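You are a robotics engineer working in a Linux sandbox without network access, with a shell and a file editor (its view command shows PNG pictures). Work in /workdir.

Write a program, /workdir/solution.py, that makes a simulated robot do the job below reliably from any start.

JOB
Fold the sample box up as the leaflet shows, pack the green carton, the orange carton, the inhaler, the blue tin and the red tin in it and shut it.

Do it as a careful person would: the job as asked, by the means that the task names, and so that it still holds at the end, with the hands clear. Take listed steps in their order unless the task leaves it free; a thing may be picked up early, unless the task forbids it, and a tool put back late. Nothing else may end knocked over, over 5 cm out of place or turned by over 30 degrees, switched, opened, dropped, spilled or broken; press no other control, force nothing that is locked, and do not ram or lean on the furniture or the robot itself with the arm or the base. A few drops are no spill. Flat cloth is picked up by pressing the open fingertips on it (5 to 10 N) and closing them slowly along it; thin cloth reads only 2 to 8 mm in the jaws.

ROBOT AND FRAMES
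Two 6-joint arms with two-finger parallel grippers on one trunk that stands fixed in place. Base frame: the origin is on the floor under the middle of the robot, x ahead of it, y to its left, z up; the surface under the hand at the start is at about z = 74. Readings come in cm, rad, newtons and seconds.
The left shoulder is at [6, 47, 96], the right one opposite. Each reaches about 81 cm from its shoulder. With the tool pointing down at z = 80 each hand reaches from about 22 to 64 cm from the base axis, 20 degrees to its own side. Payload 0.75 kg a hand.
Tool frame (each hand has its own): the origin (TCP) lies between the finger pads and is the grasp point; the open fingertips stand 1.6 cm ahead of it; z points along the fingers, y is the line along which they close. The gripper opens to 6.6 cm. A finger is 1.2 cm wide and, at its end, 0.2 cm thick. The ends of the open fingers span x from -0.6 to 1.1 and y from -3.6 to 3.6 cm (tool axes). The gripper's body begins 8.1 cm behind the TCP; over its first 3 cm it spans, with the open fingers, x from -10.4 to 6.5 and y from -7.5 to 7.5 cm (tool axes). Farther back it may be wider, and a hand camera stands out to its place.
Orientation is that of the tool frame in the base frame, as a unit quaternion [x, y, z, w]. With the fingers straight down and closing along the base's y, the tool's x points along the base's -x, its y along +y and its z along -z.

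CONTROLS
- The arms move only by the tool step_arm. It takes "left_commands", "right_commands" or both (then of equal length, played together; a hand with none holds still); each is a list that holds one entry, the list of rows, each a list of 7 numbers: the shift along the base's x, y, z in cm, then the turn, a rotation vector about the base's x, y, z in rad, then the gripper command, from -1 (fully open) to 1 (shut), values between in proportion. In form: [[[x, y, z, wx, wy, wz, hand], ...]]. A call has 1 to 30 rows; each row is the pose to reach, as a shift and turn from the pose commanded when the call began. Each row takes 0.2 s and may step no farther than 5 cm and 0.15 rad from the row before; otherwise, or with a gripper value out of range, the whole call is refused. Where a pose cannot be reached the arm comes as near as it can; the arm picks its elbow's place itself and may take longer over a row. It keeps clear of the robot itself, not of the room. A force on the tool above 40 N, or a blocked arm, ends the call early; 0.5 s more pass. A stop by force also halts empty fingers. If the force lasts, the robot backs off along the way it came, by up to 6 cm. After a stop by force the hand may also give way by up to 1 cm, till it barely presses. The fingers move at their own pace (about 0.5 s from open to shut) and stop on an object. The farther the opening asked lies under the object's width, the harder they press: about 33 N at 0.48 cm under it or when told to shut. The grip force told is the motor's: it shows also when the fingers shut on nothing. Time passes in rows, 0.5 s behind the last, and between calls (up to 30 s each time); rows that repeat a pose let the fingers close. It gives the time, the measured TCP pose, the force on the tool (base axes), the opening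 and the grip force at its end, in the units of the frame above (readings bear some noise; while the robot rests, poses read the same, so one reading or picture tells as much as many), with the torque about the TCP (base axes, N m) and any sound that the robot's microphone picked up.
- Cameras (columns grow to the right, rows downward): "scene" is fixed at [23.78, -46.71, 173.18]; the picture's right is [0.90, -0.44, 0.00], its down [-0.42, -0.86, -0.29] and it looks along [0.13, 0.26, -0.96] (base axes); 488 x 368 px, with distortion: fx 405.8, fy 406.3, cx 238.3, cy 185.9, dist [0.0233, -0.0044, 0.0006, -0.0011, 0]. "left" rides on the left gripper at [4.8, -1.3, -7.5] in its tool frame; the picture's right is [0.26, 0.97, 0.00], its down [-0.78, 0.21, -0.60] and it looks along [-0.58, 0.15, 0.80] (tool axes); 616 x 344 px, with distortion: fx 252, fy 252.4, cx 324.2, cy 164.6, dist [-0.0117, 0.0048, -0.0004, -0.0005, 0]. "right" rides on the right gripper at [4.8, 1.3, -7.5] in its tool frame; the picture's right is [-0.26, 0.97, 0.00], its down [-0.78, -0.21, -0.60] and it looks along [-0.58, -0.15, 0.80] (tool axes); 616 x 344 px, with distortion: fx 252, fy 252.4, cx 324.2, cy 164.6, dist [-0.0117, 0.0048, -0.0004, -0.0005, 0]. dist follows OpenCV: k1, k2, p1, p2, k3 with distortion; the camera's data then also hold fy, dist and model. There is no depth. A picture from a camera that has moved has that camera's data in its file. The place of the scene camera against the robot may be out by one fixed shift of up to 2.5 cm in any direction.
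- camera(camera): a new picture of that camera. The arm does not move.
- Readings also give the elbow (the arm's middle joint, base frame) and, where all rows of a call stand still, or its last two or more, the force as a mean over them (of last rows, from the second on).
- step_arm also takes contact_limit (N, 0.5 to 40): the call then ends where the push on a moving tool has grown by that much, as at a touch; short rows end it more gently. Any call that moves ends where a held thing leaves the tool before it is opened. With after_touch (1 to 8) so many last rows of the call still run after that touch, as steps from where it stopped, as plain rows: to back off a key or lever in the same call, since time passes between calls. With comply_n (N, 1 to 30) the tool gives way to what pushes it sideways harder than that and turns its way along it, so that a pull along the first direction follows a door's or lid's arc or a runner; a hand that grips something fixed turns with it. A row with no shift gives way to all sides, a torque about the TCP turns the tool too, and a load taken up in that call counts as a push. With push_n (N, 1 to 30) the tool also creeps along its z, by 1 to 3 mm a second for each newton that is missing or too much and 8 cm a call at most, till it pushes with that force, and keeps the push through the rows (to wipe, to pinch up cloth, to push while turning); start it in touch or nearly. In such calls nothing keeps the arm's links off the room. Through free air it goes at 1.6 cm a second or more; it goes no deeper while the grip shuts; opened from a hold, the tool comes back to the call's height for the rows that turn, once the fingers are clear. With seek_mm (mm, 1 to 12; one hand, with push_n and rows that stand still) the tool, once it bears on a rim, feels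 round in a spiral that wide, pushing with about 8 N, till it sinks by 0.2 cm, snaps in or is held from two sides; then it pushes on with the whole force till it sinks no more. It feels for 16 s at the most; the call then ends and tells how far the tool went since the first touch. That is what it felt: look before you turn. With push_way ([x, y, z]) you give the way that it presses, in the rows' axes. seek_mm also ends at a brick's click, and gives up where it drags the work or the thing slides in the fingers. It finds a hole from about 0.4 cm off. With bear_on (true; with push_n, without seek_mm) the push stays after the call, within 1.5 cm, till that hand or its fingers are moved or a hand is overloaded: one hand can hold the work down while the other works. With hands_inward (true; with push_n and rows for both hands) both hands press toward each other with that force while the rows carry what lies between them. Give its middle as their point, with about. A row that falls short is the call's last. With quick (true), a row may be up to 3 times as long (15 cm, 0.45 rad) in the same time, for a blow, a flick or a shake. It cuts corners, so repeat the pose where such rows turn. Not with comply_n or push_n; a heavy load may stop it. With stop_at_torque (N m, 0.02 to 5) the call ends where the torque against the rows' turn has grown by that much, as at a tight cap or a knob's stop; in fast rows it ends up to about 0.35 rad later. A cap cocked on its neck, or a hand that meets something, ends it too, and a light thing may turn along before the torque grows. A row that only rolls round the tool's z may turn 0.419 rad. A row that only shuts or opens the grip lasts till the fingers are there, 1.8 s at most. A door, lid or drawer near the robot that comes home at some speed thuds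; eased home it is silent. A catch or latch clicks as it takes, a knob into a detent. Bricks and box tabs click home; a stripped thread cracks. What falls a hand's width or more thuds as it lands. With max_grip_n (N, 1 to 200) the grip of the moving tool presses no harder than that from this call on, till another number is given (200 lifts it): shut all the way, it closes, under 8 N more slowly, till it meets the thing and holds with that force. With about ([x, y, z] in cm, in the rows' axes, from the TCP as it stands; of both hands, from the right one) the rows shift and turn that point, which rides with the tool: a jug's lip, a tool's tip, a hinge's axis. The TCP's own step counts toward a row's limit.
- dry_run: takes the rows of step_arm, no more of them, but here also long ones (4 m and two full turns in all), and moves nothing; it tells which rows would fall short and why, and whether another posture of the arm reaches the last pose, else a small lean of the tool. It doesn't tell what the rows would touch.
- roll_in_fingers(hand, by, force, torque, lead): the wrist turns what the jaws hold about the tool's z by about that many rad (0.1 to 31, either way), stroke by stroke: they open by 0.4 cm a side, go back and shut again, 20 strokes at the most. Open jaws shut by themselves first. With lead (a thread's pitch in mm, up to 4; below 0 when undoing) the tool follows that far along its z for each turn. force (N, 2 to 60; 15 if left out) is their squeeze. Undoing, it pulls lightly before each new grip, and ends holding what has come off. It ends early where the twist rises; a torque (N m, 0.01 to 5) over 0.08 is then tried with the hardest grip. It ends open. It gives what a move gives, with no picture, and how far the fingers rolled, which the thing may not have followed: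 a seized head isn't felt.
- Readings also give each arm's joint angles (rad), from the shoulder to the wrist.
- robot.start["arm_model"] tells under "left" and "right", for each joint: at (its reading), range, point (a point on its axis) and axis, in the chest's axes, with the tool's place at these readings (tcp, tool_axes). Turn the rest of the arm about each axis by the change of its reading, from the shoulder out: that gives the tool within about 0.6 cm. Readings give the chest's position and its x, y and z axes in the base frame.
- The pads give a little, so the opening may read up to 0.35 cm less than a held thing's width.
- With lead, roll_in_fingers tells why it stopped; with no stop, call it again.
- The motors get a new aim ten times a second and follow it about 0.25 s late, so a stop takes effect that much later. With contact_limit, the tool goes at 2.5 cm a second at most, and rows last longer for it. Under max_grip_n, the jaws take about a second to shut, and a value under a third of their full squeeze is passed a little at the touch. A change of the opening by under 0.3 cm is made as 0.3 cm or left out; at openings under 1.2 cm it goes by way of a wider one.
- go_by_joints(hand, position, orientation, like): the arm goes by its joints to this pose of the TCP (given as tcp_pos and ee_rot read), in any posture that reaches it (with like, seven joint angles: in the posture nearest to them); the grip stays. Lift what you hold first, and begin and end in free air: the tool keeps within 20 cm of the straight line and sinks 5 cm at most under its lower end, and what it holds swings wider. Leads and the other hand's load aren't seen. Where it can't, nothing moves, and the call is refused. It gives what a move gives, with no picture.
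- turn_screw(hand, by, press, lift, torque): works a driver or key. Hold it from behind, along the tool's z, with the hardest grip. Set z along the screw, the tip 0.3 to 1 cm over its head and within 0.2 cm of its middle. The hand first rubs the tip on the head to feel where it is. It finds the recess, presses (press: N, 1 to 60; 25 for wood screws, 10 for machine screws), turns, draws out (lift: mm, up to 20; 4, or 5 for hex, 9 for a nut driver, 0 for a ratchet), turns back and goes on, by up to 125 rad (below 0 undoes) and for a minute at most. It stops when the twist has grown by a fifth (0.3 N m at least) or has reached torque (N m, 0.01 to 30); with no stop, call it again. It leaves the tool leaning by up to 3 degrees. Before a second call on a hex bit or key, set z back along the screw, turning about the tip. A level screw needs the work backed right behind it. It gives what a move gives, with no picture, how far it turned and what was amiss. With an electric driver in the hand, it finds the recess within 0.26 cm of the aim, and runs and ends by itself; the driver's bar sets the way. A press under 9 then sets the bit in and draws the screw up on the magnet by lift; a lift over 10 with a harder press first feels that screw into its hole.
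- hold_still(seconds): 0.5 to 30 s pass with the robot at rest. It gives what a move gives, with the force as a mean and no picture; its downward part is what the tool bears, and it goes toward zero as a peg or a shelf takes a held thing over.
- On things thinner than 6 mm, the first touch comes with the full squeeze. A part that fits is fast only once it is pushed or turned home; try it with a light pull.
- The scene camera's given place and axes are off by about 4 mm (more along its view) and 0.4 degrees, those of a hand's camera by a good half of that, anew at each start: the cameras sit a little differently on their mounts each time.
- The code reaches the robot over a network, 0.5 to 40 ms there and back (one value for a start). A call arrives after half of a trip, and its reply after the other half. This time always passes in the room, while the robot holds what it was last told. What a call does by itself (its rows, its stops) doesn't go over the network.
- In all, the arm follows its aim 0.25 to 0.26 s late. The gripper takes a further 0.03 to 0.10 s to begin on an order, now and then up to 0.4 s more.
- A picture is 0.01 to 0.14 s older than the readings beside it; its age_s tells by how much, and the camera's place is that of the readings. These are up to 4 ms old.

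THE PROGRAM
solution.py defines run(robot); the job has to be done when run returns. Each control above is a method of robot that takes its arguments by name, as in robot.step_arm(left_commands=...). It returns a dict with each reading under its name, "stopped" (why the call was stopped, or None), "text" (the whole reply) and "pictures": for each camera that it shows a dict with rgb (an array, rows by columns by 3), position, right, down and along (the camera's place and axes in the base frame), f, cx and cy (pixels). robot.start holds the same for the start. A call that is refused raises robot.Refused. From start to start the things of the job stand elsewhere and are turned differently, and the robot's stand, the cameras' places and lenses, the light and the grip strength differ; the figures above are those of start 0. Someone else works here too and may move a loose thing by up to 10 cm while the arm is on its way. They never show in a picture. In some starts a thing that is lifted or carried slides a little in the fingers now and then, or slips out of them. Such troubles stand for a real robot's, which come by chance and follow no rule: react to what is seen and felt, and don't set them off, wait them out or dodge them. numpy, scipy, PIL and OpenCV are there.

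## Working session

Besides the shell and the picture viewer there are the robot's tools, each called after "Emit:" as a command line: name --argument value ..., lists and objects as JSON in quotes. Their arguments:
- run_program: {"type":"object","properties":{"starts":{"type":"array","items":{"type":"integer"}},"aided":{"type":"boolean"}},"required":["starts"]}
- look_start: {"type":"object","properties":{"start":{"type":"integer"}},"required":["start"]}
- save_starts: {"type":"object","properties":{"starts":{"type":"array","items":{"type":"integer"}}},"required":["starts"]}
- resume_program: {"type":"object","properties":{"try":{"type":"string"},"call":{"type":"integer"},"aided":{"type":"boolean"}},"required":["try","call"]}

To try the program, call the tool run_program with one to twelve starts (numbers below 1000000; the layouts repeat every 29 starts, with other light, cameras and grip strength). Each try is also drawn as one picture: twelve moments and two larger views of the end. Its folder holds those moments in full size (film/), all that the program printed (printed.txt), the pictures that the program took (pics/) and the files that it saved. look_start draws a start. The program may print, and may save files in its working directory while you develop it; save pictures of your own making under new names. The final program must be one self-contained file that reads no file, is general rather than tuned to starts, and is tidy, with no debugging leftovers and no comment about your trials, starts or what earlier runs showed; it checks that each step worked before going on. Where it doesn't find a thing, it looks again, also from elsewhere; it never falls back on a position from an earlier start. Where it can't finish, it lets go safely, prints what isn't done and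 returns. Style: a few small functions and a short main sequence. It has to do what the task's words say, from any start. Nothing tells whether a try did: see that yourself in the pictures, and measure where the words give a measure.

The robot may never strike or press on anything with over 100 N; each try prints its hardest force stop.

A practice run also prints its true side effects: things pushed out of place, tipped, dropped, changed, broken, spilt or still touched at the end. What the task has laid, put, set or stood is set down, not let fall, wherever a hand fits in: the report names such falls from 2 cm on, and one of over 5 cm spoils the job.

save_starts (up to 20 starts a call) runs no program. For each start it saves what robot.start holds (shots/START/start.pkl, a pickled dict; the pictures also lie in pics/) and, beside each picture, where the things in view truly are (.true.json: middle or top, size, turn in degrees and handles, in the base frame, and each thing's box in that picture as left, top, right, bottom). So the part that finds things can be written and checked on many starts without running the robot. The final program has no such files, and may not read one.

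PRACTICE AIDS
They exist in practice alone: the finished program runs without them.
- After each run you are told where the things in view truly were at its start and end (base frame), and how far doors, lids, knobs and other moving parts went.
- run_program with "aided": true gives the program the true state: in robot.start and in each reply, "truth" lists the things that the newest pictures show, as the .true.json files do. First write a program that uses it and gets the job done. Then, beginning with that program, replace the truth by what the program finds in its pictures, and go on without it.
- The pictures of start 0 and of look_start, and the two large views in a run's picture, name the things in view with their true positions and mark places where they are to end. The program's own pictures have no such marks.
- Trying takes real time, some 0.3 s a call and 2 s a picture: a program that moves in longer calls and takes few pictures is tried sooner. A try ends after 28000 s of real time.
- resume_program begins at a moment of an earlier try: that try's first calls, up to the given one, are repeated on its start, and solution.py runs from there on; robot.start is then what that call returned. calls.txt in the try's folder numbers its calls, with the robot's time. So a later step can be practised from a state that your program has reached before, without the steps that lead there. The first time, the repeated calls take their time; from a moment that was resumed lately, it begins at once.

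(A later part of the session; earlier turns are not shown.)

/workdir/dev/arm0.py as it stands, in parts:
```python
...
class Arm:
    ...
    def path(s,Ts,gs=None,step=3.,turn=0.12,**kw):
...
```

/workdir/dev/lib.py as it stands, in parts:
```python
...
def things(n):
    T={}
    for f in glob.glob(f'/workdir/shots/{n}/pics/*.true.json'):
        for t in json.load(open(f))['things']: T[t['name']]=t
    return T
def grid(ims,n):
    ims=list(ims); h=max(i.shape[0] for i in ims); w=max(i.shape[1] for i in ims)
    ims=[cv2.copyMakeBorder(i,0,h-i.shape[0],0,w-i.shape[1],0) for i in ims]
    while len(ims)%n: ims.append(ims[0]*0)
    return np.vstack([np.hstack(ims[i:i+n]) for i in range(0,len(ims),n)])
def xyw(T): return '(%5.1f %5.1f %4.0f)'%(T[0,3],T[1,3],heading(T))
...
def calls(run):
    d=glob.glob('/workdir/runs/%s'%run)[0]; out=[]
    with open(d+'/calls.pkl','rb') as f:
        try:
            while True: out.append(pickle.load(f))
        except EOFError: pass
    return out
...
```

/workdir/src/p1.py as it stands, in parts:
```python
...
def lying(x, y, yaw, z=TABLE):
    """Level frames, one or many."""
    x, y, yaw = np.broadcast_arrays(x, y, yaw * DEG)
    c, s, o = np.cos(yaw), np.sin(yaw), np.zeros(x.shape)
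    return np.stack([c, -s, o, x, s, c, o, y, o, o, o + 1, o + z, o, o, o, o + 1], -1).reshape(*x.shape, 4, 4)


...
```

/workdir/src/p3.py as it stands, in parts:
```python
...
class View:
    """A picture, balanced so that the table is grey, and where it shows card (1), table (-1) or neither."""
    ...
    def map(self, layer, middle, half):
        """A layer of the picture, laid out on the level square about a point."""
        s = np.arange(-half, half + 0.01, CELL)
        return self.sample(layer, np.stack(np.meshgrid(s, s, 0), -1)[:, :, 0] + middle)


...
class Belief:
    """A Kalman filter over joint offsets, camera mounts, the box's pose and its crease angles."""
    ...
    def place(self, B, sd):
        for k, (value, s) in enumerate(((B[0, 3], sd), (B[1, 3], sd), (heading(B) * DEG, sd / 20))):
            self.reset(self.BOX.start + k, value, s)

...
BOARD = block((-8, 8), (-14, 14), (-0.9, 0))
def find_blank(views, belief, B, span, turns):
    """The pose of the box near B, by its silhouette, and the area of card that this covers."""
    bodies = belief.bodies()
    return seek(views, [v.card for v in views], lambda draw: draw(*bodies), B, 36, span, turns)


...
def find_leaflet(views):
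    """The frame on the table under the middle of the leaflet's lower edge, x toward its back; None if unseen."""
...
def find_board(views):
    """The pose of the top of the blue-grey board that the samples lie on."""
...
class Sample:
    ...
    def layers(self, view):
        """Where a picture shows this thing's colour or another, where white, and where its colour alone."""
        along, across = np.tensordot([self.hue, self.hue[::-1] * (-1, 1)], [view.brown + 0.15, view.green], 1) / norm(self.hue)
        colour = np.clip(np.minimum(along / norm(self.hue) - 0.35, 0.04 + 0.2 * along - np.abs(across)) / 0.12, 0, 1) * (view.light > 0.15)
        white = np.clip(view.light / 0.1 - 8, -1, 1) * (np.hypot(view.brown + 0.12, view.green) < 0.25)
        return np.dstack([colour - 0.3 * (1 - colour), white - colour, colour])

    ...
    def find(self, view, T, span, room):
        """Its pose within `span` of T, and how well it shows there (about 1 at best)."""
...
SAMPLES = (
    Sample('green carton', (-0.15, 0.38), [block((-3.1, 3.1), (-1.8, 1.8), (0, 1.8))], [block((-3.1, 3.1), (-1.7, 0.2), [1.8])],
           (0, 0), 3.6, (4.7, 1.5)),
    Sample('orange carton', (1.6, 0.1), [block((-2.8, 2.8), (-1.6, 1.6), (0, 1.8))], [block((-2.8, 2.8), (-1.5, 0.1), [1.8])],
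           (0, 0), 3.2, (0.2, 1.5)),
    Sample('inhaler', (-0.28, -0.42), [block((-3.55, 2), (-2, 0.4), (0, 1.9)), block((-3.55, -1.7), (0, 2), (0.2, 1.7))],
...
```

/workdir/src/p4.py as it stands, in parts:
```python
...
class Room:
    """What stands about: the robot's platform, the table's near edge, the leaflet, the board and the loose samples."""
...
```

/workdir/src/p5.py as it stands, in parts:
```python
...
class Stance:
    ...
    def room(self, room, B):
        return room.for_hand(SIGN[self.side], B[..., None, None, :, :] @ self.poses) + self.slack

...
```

```bash
cd /workdir/dev; python cl.py 079_start21 251 277 | cut -c1-170; echo; python cl.py 079_start0 319 345| cut -c1-170; echo; python cl.py 079_start14 66 130 'far side'| cut -c1-170; grep -h dragged ../runs/*/log.txt | tail -5; ls -l --time-style=full-iso ../runs/079_start5/{solution.py,log.txt} ../runs/079_start18/log.txt ../runs/079_start0/log.txt ../runs/078_start6/log.txt
```

```text
251.8 r travel n7  (-6.5 -9.0 13.5) (-13.1 -9.0 13.5) w6.60 g0 F(6 4 -3) [41.7 -23.5 0.0 t0] FS=84 FFE=-22 FBE=-23 NS=80 NFE=-1 NBE=-1 
257.6 r travel n22  (7.3 4.5 6.6) (11.7 9.4 7.0) w6.60 g0 F(1 0 4) [41.7 -23.5 0.0 t0]  
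258.8 r act n3  (9.9 4.2 1.6) (13.4 9.8 2.1) w6.60 g0 F(3 0 6) [39.0 -21.5 -11.5 t1] front=1 FS=42 FFE=3 FBE=-4 NS=79 
259.5 r land n1  (9.5 4.3 1.2) (13.5 9.5 1.6) w6.60 g0 F(-4 -3 6) [39.1 -22.5 -4.6 t0] FFE=-4 
261.1 r press n5 push=4 (9.5 4.4 1.0) (13.6 9.5 1.4) w6.60 g0 F(0 -0 6) [39.1 -22.9 -2.9 t1] FS=40 FFE=-3 FBE=-3 
268.6 r press n30 push=15 (14.1 5.4 0.4) (14.4 5.9 0.4) w0.59 g7 F(6 -0 17) [50.6 -32.6 75.5 t1] FFE=15 
270.1 r press n5 push=15 (14.1 5.4 0.4) (14.4 5.9 0.4) w0.59 g7 F(7 1 16) [50.6 -32.6 75.5 t1]  
273.1 r press n12 push=4 (14.1 5.1 0.5) (18.8 6.7 0.7) w4.92 g0 F(-8 6 7) [50.1 -34.7 71.9 t0] FFE=5 FW=1 
274.4 r act n4  (14.9 4.5 8.1) (19.6 6.0 8.4) w4.92 g0 F(0 -0 -5) [50.0 -34.7 72.5 t0] FS=22 FBE=-2 
276.2 r travel n6  (11.2 13.0 13.4) (17.5 15.1 13.4) w6.60 g0 F(9 -7 -2) [50.0 -34.7 72.5 t0]  

319.8 r travel n7  (-6.5 -9.1 13.5) (-13.1 -9.2 13.5) w6.61 g0 F(7 4 -4) [41.8 -27.6 -4.0 t0] back=3 lid=-1 flap=1 FS=85 FFE=-28 FBE=-27 NS=86 NFE=-14 NBE=-14 
325.6 r travel n22  (7.1 4.6 6.4) (11.3 9.8 6.9) w6.61 g0 F(3 1 3) [41.8 -27.6 -4.0 t0]  
326.3 r settle n1  (7.2 4.4 6.3) (11.4 9.5 6.7) w6.61 g0 F(6 4 1) [41.8 -27.6 -4.0 t0]  
327.1 r settle n1  (7.3 4.4 6.5) (11.4 9.6 7.0) w6.61 g0 F(1 0 -6) [41.8 -27.6 -4.0 t0]  
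328.2 r act n3  (9.4 4.3 3.2) (12.6 10.1 4.1) w6.61 g0 F(-1 -5 16) [41.1 -25.8 -15.7 t0] front=1 FS=57 FFE=-6 FBE=-7 
329.0 r land n1  (10.4 3.8 0.7) (12.0 10.1 1.1) w6.57 g0 F(-1 -4 5) [38.3 -22.1 -27.9 t19] back=7 FS=26 FFE=-1 
330.6 r press n5 push=4 (10.2 3.6 0.4) (11.9 10.0 0.7) w6.57 g0 F(2 2 9) [38.3 -22.1 -27.9 t19] FS=20 
337.1 r press n30 push=15 (9.5 4.8 0.4) (9.0 5.0 0.4) w0.46 g4 F(2 9 17) [38.0 -22.8 -23.0 t2] back=10 FS=9 
338.5 r press n4 push=15 (9.5 4.8 0.4) (9.0 5.0 0.4) w0.46 g4 F(3 9 16) [38.0 -22.8 -23.0 t2]  
341.4 r press n12 push=4 (9.5 4.3 0.5) (7.6 8.6 0.7) w4.79 g0 F(-3 -6 7) [38.5 -23.6 -25.0 t5] back=6 FS=10 
342.6 r act n3  (9.5 4.5 8.1) (7.8 8.9 8.4) w4.79 g0 F(1 0 -6) [38.7 -23.6 -24.3 t1] back=4 FS=34 FFE=-6 FBE=-2 
344.3 r travel n6  (1.4 0.4 13.4) (-1.1 6.4 13.4) w6.57 g0 F(4 10 -3) [38.7 -23.6 -24.3 t1]  

66.7 l travel n6  (-15.4 35.7 22.8) (-9.2 37.9 22.6) w6.60 g0 F(-5 4 -2) [27.2 -24.1 -9.2 t0]  
71.0 r travel n15  (5.3 -0.1 2.0) (-1.3 -0.1 2.5) w6.60 g0 F(1 2 2) [27.2 -24.1 -9.2 t0]  
71.7 r stroke n1  (5.2 -0.1 1.1) (-1.4 -0.0 1.6) w6.60 g0 F(1 -0 4) [27.2 -24.1 -9.2 t0]  
72.4 r land n1  (5.3 0.1 0.5) (-1.3 0.1 1.0) w6.60 g0 F(-4 -4 3) [27.2 -24.1 -9.2 t0]  
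74.0 r press n5 push=4 (5.2 -0.1 0.0) (-1.4 -0.1 0.5) w6.57 g0 F(-3 -2 11) [27.2 -24.1 -9.2 t0]  
75.1 r press n3 push=4 (5.0 -0.3 -0.0) (-1.6 -0.2 0.6) w6.60 g1 F(10 4 5) [26.7 -24.1 -9.2 t0]  
77.9 r press n9 push=15 max_=11 (4.9 -0.4 0.2) (-1.2 -0.3 0.2) w6.14 g10 F(2 -2 21) [26.7 -24.1 -9.2 t0] FS=3 
80.3 r press n15 push=15 (2.1 -0.2 3.5) (-0.6 -0.2 0.6) w3.91 g0 F(0 2 -2) [26.4 -24.1 -9.2 t0] FS=24 STOP
82.5 r press n8 push=3 max_=200 (5.7 -0.0 0.9) (-0.9 0.0 0.6) w6.60 g0 F(-6 -4 2) [26.3 -24.2 -9.2 t0]  
83.2 r stroke n1  (6.5 0.4 3.2) (-0.1 0.5 3.1) w6.60 g0 F(-1 1 -4) [26.3 -24.2 -9.2 t0]  
85.1 r travel n7  (4.3 -8.8 13.6) (-2.3 -8.7 13.6) w6.60 g0 F(6 3 -3) [26.3 -24.2 -9.2 t0]  
88.0 r travel n7  (5.0 -0.0 2.5) (-1.6 0.0 2.6) w6.60 g0 F(1 1 3) [26.3 -24.2 -9.2 t0]  
88.7 r stroke n1  (5.1 -0.0 1.5) (-1.5 0.0 1.6) w6.60 g0 F(2 1 3) [26.3 -24.2 -9.2 t0]  
89.5 r land n1  (5.1 -0.0 0.8) (-1.5 0.0 0.9) w6.60 g0 F(0 -0 3) [26.3 -24.2 -9.2 t0]  
91.0 r press n5 push=4 (4.9 -0.1 0.2) (-1.7 -0.1 0.3) w6.60 g0 F(-2 -2 16) [26.3 -24.2 -9.2 t0]  
93.2 r press n6 push=15 max_=11 (4.4 -0.1 0.3) (-1.7 -0.2 0.2) w6.08 g9 F(3 1 19) [26.3 -24.2 -9.2 t0] FS=25 
97.4 r press n15 push=15 (2.2 -0.1 3.5) (-0.3 -0.1 0.8) w3.66 g8 F(6 -0 15) [25.8 -24.2 -9.2 t0] FS=82 
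99.9 r press n9 push=3 max_=200 (6.6 -0.3 0.8) (0.0 -0.1 0.5) w6.60 g0 F(-5 -4 1) [25.0 -24.3 -8.0 t0] FS=42 
100.6 r stroke n1  (7.2 0.2 3.1) (0.6 0.3 3.0) w6.60 g0 F(0 1 -6) [25.0 -24.3 -8.0 t0]  
102.5 r travel n7  (4.3 -9.1 13.5) (-2.3 -9.0 13.5) w6.60 g0 F(6 5 -2) [25.0 -24.3 -8.0 t0]  
105.2 r travel n7  (4.2 0.1 2.4) (-2.4 0.1 2.4) w6.60 g0 F(2 1 3) [25.0 -24.3 -8.0 t0]  
105.9 r stroke n1  (4.2 0.1 1.4) (-2.4 0.1 1.5) w6.60 g0 F(1 1 4) [25.0 -24.3 -8.0 t0]  
106.7 r land n1  (4.2 -0.0 0.8) (-2.4 0.0 0.9) w6.60 g0 F(0 1 3) [25.0 -24.3 -8.0 t0]  
108.2 r press n5 push=4 (4.1 -0.2 0.2) (-2.5 -0.2 0.3) w6.60 g0 F(-1 -0 12) [25.0 -24.3 -8.0 t0]  
109.9 r press n6 push=15 max_=11 (3.5 -0.3 0.3) (-2.5 -0.3 0.2) w6.04 g1 F(2 1 17) [25.0 -24.3 -8.0 t0]  
113.7 r press n15 push=15 (0.9 -0.3 1.6) (-0.2 -0.3 0.4) w1.61 g2 F(-4 -2 10) [23.3 -24.4 -6.9 t0] FS=113 
116.0 r press n9 push=3 max_=200 (6.4 -0.2 1.0) (-0.2 -0.0 0.7) w6.57 g0 F(-5 -3 3) [23.0 -24.6 -6.9 t0] FS=57 
116.7 r stroke n1  (6.8 0.2 3.2) (0.3 0.4 3.1) w6.57 g0 F(-0 0 -6) [23.0 -24.6 -6.9 t0]  
118.6 r travel n7  (4.9 -8.9 13.4) (-1.7 -8.7 13.4) w6.57 g0 F(6 4 -2) [23.0 -24.6 -6.9 t0]  
121.4 r travel n7  (3.2 2.5 2.2) (-3.4 2.5 2.2) w6.57 g0 F(1 1 3) [23.0 -24.6 -6.9 t0]  
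122.2 r stroke n1  (3.4 2.5 1.4) (-3.2 2.5 1.5) w6.57 g0 F(-3 -4 4) [23.0 -24.6 -6.9 t0]  
122.9 r land n1  (3.3 2.5 1.0) (-3.3 2.6 1.0) w6.57 g0 F(1 1 3) [23.0 -24.6 -6.9 t0]  
124.4 r press n5 push=4 (3.1 2.4 0.2) (-3.5 2.4 0.3) w6.57 g0 F(-1 -2 15) [23.0 -24.6 -6.9 t0]  
126.2 r press n6 push=15 max_=11 (2.4 2.4 0.3) (-3.5 2.3 0.3) w5.89 g1 F(3 2 18) [23.0 -24.6 -6.9 t0] FS=59 
128.2 r press n15 push=15 (0.3 2.2 2.0) (-2.3 2.2 0.4) w3.04 g1 F(1 2 3) [22.2 -24.7 -5.8 t0] FS=105 
129.4 r press n10 push=3 max_=200 (1.4 2.1 2.0) (-1.2 2.2 0.4) w3.04 g0 F(1 -0 6) [21.2 -24.8 -5.1 t0] FS=94 
52 t82 dragged (2.8 0.2 2.7) (-3.8 0.3 2.6) w6.60 g0 F(1 2 -4) [37.7, -15.1, 74.1] 5  
72 t115 dragged (3.5 0.3 2.8) (-3.1 0.1 2.8) w6.60 g0 F(-0 -1 -5) [32.8, -15.6, 74.1] 3  
64 t106 dragged (4.0 -0.5 2.7) (-2.6 -0.5 2.7) w6.60 g0 F(-0 0 -6) [36.4, -15.4, 74.1] 6  
-rw-r--r-- 1 agent agent   235 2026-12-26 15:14:13.866815660 +0000 ../runs/078_start6/log.txt
-rw-r--r-- 1 agent agent  3906 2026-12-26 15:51:41.703830227 +0000 ../runs/079_start0/log.txt
-rw-r--r-- 1 agent agent   117 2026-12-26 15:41:51.055805314 +0000 ../runs/079_start18/log.txt
-rw-r--r-- 1 agent agent  9347 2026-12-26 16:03:58.935861322 +0000 ../runs/079_start5/log.txt
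-rw-r--r-- 1 agent agent 82888 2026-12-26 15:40:35.529393942 +0000 ../runs/079_start5/solution.py
```

```bash
cd /workdir/dev; python - <<'EOF'
from lib import *
for t,name,kw,r,br,who in calls('079_start14'):
    if 128<t<131: print(t,r['text'][:900],'\n')
EOF
ls ../runs/079_start18/pics | head -50 | tr '\n' ' '
```

```text
128.2 t: 128.2
left_tcp_pos: [30.13, 12.74, 98.33]
left_ee_rot: [0.651, 0.749, -0.094, 0.084]
left_wrist_force: [-0.6, 0.6, -0.3]
left_moment: [0.01, -0.05, 0.03]
left_gripper_width: 6.6
left_grip_force: 0.1
left_joint angles: [0.881, 0.098, 0.0, 1.728, 0.176, 1.122, -0.611]
left_elbow: [11.57, 40.2, 125.3]
right_tcp_pos: [29.21, -24.17, 76.17]
right_ee_rot: [-0.588, 0.768, -0.193, 0.164]
right_wrist_force: [1.4, 2.1, 3.0]
right_moment: [-0.07, 0.01, 0.06]
right_gripper_width: 3.04
right_grip_force: 0.6
right_joint angles: [1.07, 0.396, 0.0, 2.36, -1.169, 0.536, 0.836]
right_elbow: [14.19, -32.0, 121.39]
right hand out of reach, approached as far as the arm can: row 5 (row 5: the arm would meet the robot's body; short by 0.1 cm and 0.017 rad)
right joints allow a turn about the tool's z of: [2.094, -0.349]
chest position: [-0.02, 0.01, 96.0]
chest axes: [[1.0, 0.0, 0.0], [0.0, 1.0, 0.0], [0.0, 

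129.4 t: 129.4
left_tcp_pos: [30.13, 12.74, 98.33]
left_ee_rot: [0.651, 0.749, -0.094, 0.084]
left_wrist_force: [-0.6, 0.2, 0.1]
left_moment: [0.01, 0.01, -0.01]
left_gripper_width: 6.6
left_grip_force: 0.0
left_joint angles: [0.881, 0.098, 0.0, 1.728, 0.176, 1.122, -0.611]
left_elbow: [11.57, 40.2, 125.3]
right_tcp_pos: [29.24, -24.28, 76.15]
right_ee_rot: [-0.587, 0.769, -0.195, 0.163]
right_wrist_force: [0.9, -0.4, 5.9]
right_moment: [0.11, 0.09, 0.13]
right_gripper_width: 3.04
right_grip_force: 0.1
right_joint angles: [1.068, 0.398, 0.0, 2.36, -1.169, 0.538, 0.834]
right_elbow: [14.19, -32.01, 121.31]
right hand out of reach, approached as far as the arm can: row 1 (row 1: the arm would meet the robot's body; short by 0.8 cm and 0.087 rad)
right joints allow a turn about the tool's z of: [2.094, -0.349]
chest position: [-0.02, 0.02, 96.0]
chest axes: [[1.0, 0.0, 0.0], [0.0, 1.0, -0.0001],  

130.2 t: 130.2
left_tcp_pos: [30.13, 12.74, 98.33]
left_ee_rot: [0.651, 0.749, -0.094, 0.084]
left_wrist_force: [-0.6, -0.3, 0.2]
left_moment: [0.0, -0.04, 0.01]
left_gripper_width: 6.6
left_grip_force: 0.1
left_joint angles: [0.881, 0.098, 0.0, 1.728, 0.176, 1.122, -0.611]
left_elbow: [11.57, 40.2, 125.3]
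right_tcp_pos: [29.24, -24.28, 76.15]
right_ee_rot: [-0.586, 0.769, -0.195, 0.163]
right_wrist_force: [0.5, -0.3, 6.2]
right_moment: [0.11, 0.14, 0.17]
right_gripper_width: 3.04
right_grip_force: 0.2
right_joint angles: [1.068, 0.398, 0.0, 2.36, -1.168, 0.538, 0.834]
right_elbow: [14.28, -31.99, 121.29]
right hand out of reach, approached as far as the arm can: row 1 (row 1: the arm would meet the robot's body; short by 0.6 cm and 0.017 rad)
right joints allow a turn about the tool's z of: [2.094, -0.175]
chest position: [-0.02, 0.02, 96.0]
chest axes: [[1.0, 0.0, 0.0], [0.0, 1.0, -0.0001],  

130.9 t: 130.9
left_tcp_pos: [30.13, 12.74, 98.33]
left_ee_rot: [0.651, 0.749, -0.094, 0.084]
left_wrist_force: [-0.3, -0.9, -0.2]
left_moment: [-0.01, -0.02, 0.0]
left_gripper_width: 6.6
left_grip_force: 0.1
left_joint angles: [0.881, 0.098, 0.0, 1.728, 0.176, 1.122, -0.611]
left_elbow: [11.57, 40.2, 125.3]
right_tcp_pos: [29.24, -24.29, 76.15]
right_ee_rot: [-0.586, 0.769, -0.195, 0.163]
right_wrist_force: [1.7, -1.2, 6.8]
right_moment: [0.11, 0.1, 0.15]
right_gripper_width: 3.04
right_grip_force: 0.1
right_joint angles: [1.068, 0.398, 0.0, 2.36, -1.168, 0.538, 0.834]
right_elbow: [14.28, -31.99, 121.29]
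right hand out of reach, approached as far as the arm can: row 1 (row 1: the arm would meet the robot's body; short by 0.7 cm and 0.017 rad)
right joints allow a turn about the tool's z of: [2.094, -0.175]
chest position: [-0.02, 0.02, 96.0]
chest axes: [[1.0, 0.0, 0.0], [0.0, 1.0, -0.0001], 

000_left.json 000_left.png 000_right.json 000_right.png 000_scene.json 000_scene.png 004_scene.json 004_scene.png 006_right.json 006_right.png 009_right.json 009_right.png 011_right.json 011_right.png 014_right.json 014_right.png 016_right.json 016_right.png 019_right.json 019_right.png 021_right.json 021_right.png 024_right.json 024_right.png 026_scene.json 026_scene.png 027_right.json 027_right.png 029_left.json 029_left.png 032_left.json 032_left.png 034_left.json 034_left.png 037_left.json 037_left.png 039_left.json 039_left.png 042_left.json 042_left.png 044_scene.json 044_scene.png 045_left.json 045_left.png 048_left.json 048_left.png 049_scene.json 049_scene.png 051_left.json 051_left.png 
```

```bash
cd /workdir; ls runs/079_start25/pics | tail -14 | tr '\n' ' '; python - <<'EOF'
import cv2,numpy as np,glob
import sys; sys.path.insert(0,'dev')
from lib import grid
ims=[]
for s in (18,25):
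    f=sorted(glob.glob(f'runs/079_start{s}/pics/*.png')); print(f[-6:])
    L=[x for x in f if 'left' in x][-3:]; S=[x for x in f if 'scene' in x][-1:]
    ims+=[cv2.imread(x) for x in L+S]
cv2.imwrite('a.png',grid(ims,2))
EOF
```

```text
053_scene.json 053_scene.png 055_left.json 055_left.png 056_scene.json 056_scene.png 058_left.json 058_left.png 059_scene.json 059_scene.png 061_left.json 061_left.png 062_scene.json 062_scene.png ['runs/079_start18/pics/054_left.png', 'runs/079_start18/pics/055_scene.png', 'runs/079_start18/pics/057_left.png', 'runs/079_start18/pics/058_scene.png', 'runs/079_start18/pics/060_left.png', 'runs/079_start18/pics/061_scene.png']
['runs/079_start25/pics/055_left.png', 'runs/079_start25/pics/056_scene.png', 'runs/079_start25/pics/058_left.png', 'runs/079_start25/pics/059_scene.png', 'runs/079_start25/pics/061_left.png', 'runs/079_start25/pics/062_scene.png']
```

View /workdir/a.png

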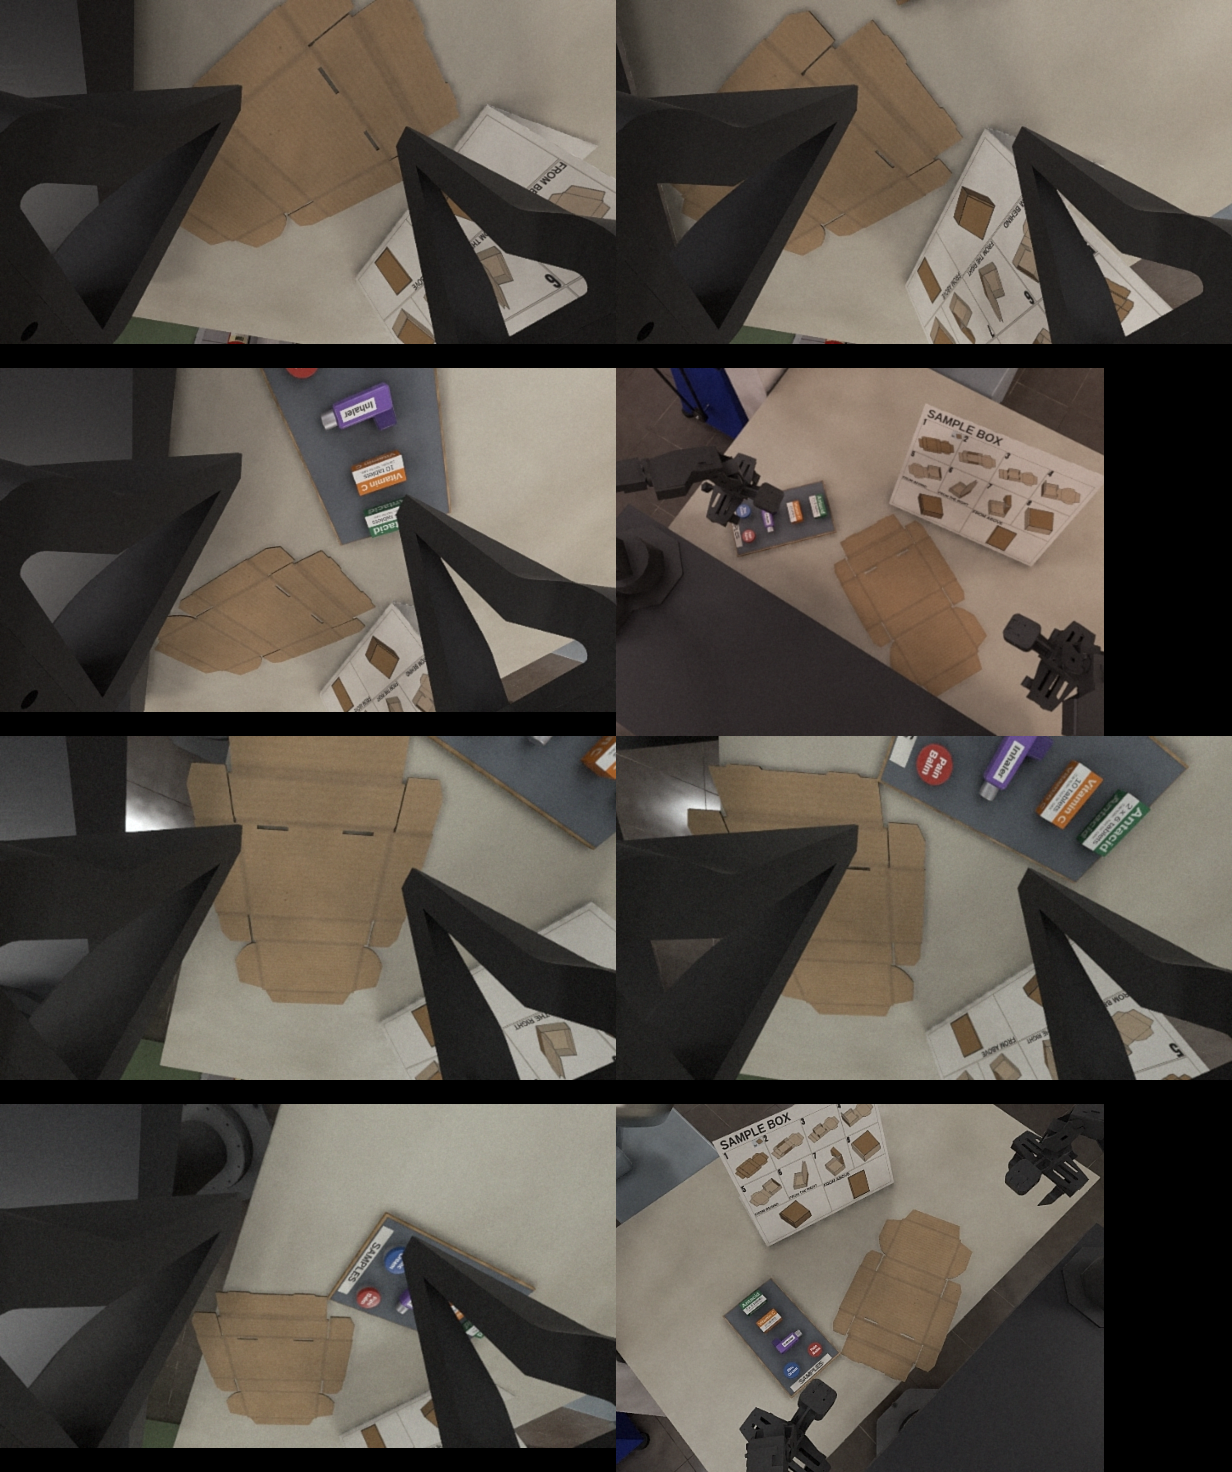

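```bash
cd /workdir/dev; cat >> lib.py <<'EOF'
def load_pic(f):
    j=json.load(open(f[:-4]+'.json')); j=j.get('camera',j) if isinstance(j.get('camera'),dict) else j
    j['rgb']=cv2.imread(f)[:,:,::-1].copy(); return j
EOF
cat ../runs/079_start25/pics/058_left.json | head -c 700; echo; cat > c8.py <<'EOF'
from lib import *
for s in (18,25):
    F=sorted(glob.glob(f'/workdir/runs/079_start{s}/pics/*.png'))[3:]
    b=Belief(); room=Room(); V=[]
    for f in F:
        name=f[:-4].split('_')[-1]; v=View(name,load_pic(f),b); V.append(v); v.f=f[-14:]
        if len(V)==1:
            B,_=find_blank(V,b,lying(35,-18,0),22,range(-45,46,5)); b.place(B,1); room.leaflet=find_leaflet(V)[0]
    print(s,xyw(B),xyw(room.leaflet),b.tint)
    T,a=find_board([v for v in V if v.name=='scene'][:3]+[v for v in V if v.f>='/045' and v.name=='left'][:1]); room.things['board']=T,BOARD; print('board',xyw(T),a)
    print({k:t['centre'] for k,t in things(s).items() if 'box' not in k})
    for v in V[-13:]:
        print(v.f,[ (xyw(r[0]),round(r[1],2)) for r in (sm.find(v,T,15,room) for sm in (SAMPLES[0],SAMPLES[3]))])
EOF
python c8.py
```

```text
{"position": [44.0, 17.01, 103.81], "right": [0.9198, 0.3918, -0.0237], "down": [0.3294, -0.7374, 0.5897], "along": [0.2135, -0.5502, -0.8072], "f": 252.0, "cx": 324.2, "cy": 164.6, "fy": 252.4, "dist": [-0.0117, 0.0048, -0.0004, -0.0005, 0], "model": "radial", "age_s": 0.094}
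18 ( 36.5  -8.8  -30) ( 56.6 -16.4    6) {'scene': array([148.8 , 129.01, 113.65], dtype=float32), 'right': array([115.28, 103.42,  93.94]), 'left': array([109.99, 103.34,  95.12])}
board ( 36.2  28.0   45) 928.9176025390625
{'green carton': [44.4, 20.4, 75.8], 'orange carton': [39.7, 25.0, 75.8], 'inhaler': [34.5, 29.4, 75.8], 'blue tin': [32.5, 37.1, 75.8], 'red tin': [27.3, 31.8, 75.8], 'sample board': [36.7, 27.9, 74.4]}
s/042_left.png [('( 22.2  16.5 -102)', np.float64(0.0)), ('( 22.2  28.0   45)', np.float64(0.0))]
/044_scene.png [('( 43.0  20.5 -135)', np.float64(0.26)), ('( 31.0  37.2   45)', np.float64(0.11))]
s/045_left.png [('( 45.0  20.2 -135)', np.float64(0.22)), ('( 22.2  28.2   45)', np.float64(0.0))]
s/048_left.png [('( 40.8  42.5   24)', np.float64(0.0)), ('( 33.0  37.2   45)', np.float64(0.0))]
/049_scene.png [('( 43.0  20.5 -135)', np.float64(0.26)), ('( 31.0  37.2   45)', np.float64(0.1))]
s/051_left.png [('( 45.0  20.2 -135)', np.float64(0.25)), ('( 32.5  31.2   45)', np.float64(0.0))]
/052_scene.png [('( 43.0  20.5 -135)', np.float64(0.26)), ('( 31.0  37.2   45)', np.float64(0.11))]
s/054_left.png [('( 39.5  12.5  -87)', np.float64(0.0)), ('( 34.8  12.5   45)', np.float64(0.0))]
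/055_scene.png [('( 52.8  14.5   54)', np.float64(-0.01)), ('( 32.5  38.0   45)', np.float64(-0.26))]
s/057_left.png [('( 51.5  16.8   22)', np.float64(0.0)), ('( 32.5  16.8   45)', np.float64(0.0))]
/058_scene.png [('( 43.0  20.5 -135)', np.float64(0.25)), ('( 31.0  37.2   45)', np.float64(0.1))]
s/060_left.png [('( 51.2  40.5   23)', np.float64(0.0)), ('( 22.8  36.8   45)', np.float64(0.0))]
/061_scene.png [('( 43.0  20.8 -133)', np.float64(0.24)), ('( 31.0  37.2   45)', np.float64(0.12))]
25 ( 37.5 -12.0   20) ( 70.6 -19.4  -13) {'scene': array([150.88, 143.81, 130.46], dtype=float32), 'right': array([116.1 , 110.73, 101.61]), 'left': array([113.28, 110.31, 101.81])}
board ( 53.8  15.2   86) 1044.5948486328125
{'green carton': [65.2, 16.2, 75.8], 'orange carton': [58.6, 16.4, 75.8], 'inhaler': [51.8, 16.1, 75.8], 'blue tin': [45.1, 20.3, 75.8], 'red tin': [44.9, 12.9, 75.8], 'sample board': [54.4, 16.5, 74.4]}
s/043_left.png [('( 69.8  16.5   29)', np.float64(-0.09)), ('( 47.8  21.8   86)', np.float64(0.02))]
/045_scene.png [('( 63.8  15.0  -90)', np.float64(0.15)), ('( 43.8  19.2   86)', np.float64(0.65))]
s/046_left.png [('( 40.8  28.5   24)', np.float64(0.0)), ('( 44.5  19.2   86)', np.float64(0.57))]
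s/049_left.png [('( 64.0  15.5  -90)', np.float64(0.18)), ('( 44.0  20.2   86)', np.float64(0.74))]
/050_scene.png [('( 63.8  15.0  -90)', np.float64(0.03)), ('( 43.8  19.2   86)', np.float64(0.64))]
s/052_left.png [('( 47.2  29.0   26)', np.float64(0.0)), ('( 44.2  20.0   86)', np.float64(0.7))]
/053_scene.png [('( 63.8  15.0  -90)', np.float64(0.15)), ('( 43.8  18.8   86)', np.float64(0.26))]
s/055_left.png [('( 40.8   7.8   11)', np.float64(0.0)), ('( 40.2  10.5   86)', np.float64(0.0))]
/056_scene.png [('( 63.8  15.0  -90)', np.float64(0.14)), ('( 43.8  19.2   86)', np.float64(0.65))]
s/058_left.png [('( 68.2  15.0   84)', np.float64(0.14)), ('( 50.0  22.2   86)', np.float64(0.0))]
/059_scene.png [('( 63.8  15.2  -90)', np.float64(0.12)), ('( 37.2  -1.2   86)', np.float64(-0.31))]
s/061_left.png [('( 47.2   4.5  140)', np.float64(-0.09)), ('( 43.8  19.2   86)', np.float64(0.19))]
/062_scene.png [('( 63.8  15.0  -90)', np.float64(0.15)), ('( 43.8  19.2   86)', np.float64(0.65))]
```

```bash
cd /workdir/dev; cat > c9.py <<'EOF'
from lib import *
ims=[]
for s,ks in ((18,('044_scene','045_left','051_left','048_left')),(25,('045_scene','049_left','058_left','052_left'))):
    F=sorted(glob.glob(f'/workdir/runs/079_start{s}/pics/*.png'))[3:]
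    b=Belief(); room=Room(); V=[]
    for f in F:
        name=f[:-4].split('_')[-1]; v=View(name,load_pic(f),b); V.append(v); v.f=f.split('/')[-1][:-4]
        if len(V)==1:
            B,_=find_blank(V,b,lying(35,-18,0),22,range(-45,46,5)); b.place(B,1)
    c=np.array(things(s)['sample board']['centre'])+(0,0,2.3)
    for v in V:
        if v.f in ks:
            m=lambda l:cv2.resize(v.map(l,c,16),None,fx=2.3,fy=2.3,interpolation=0)
            rgb=np.dstack([m(v.pic['rgb'][...,k]) for k in (2,1,0)])*1.4
            g,bl=SAMPLES[0].layers(v),SAMPLES[3].layers(v)
            ims+=[np.clip(rgb,0,255).astype(np.uint8),np.clip(np.dstack([m(bl[...,2]),m(g[...,2]),m(np.maximum(0,g[...,1]))*0.4])*255,0,255).astype(np.uint8)]
cv2.imwrite('/workdir/a.png',grid(ims,4))
EOF
python c9.py
```

```text
(no output)
```

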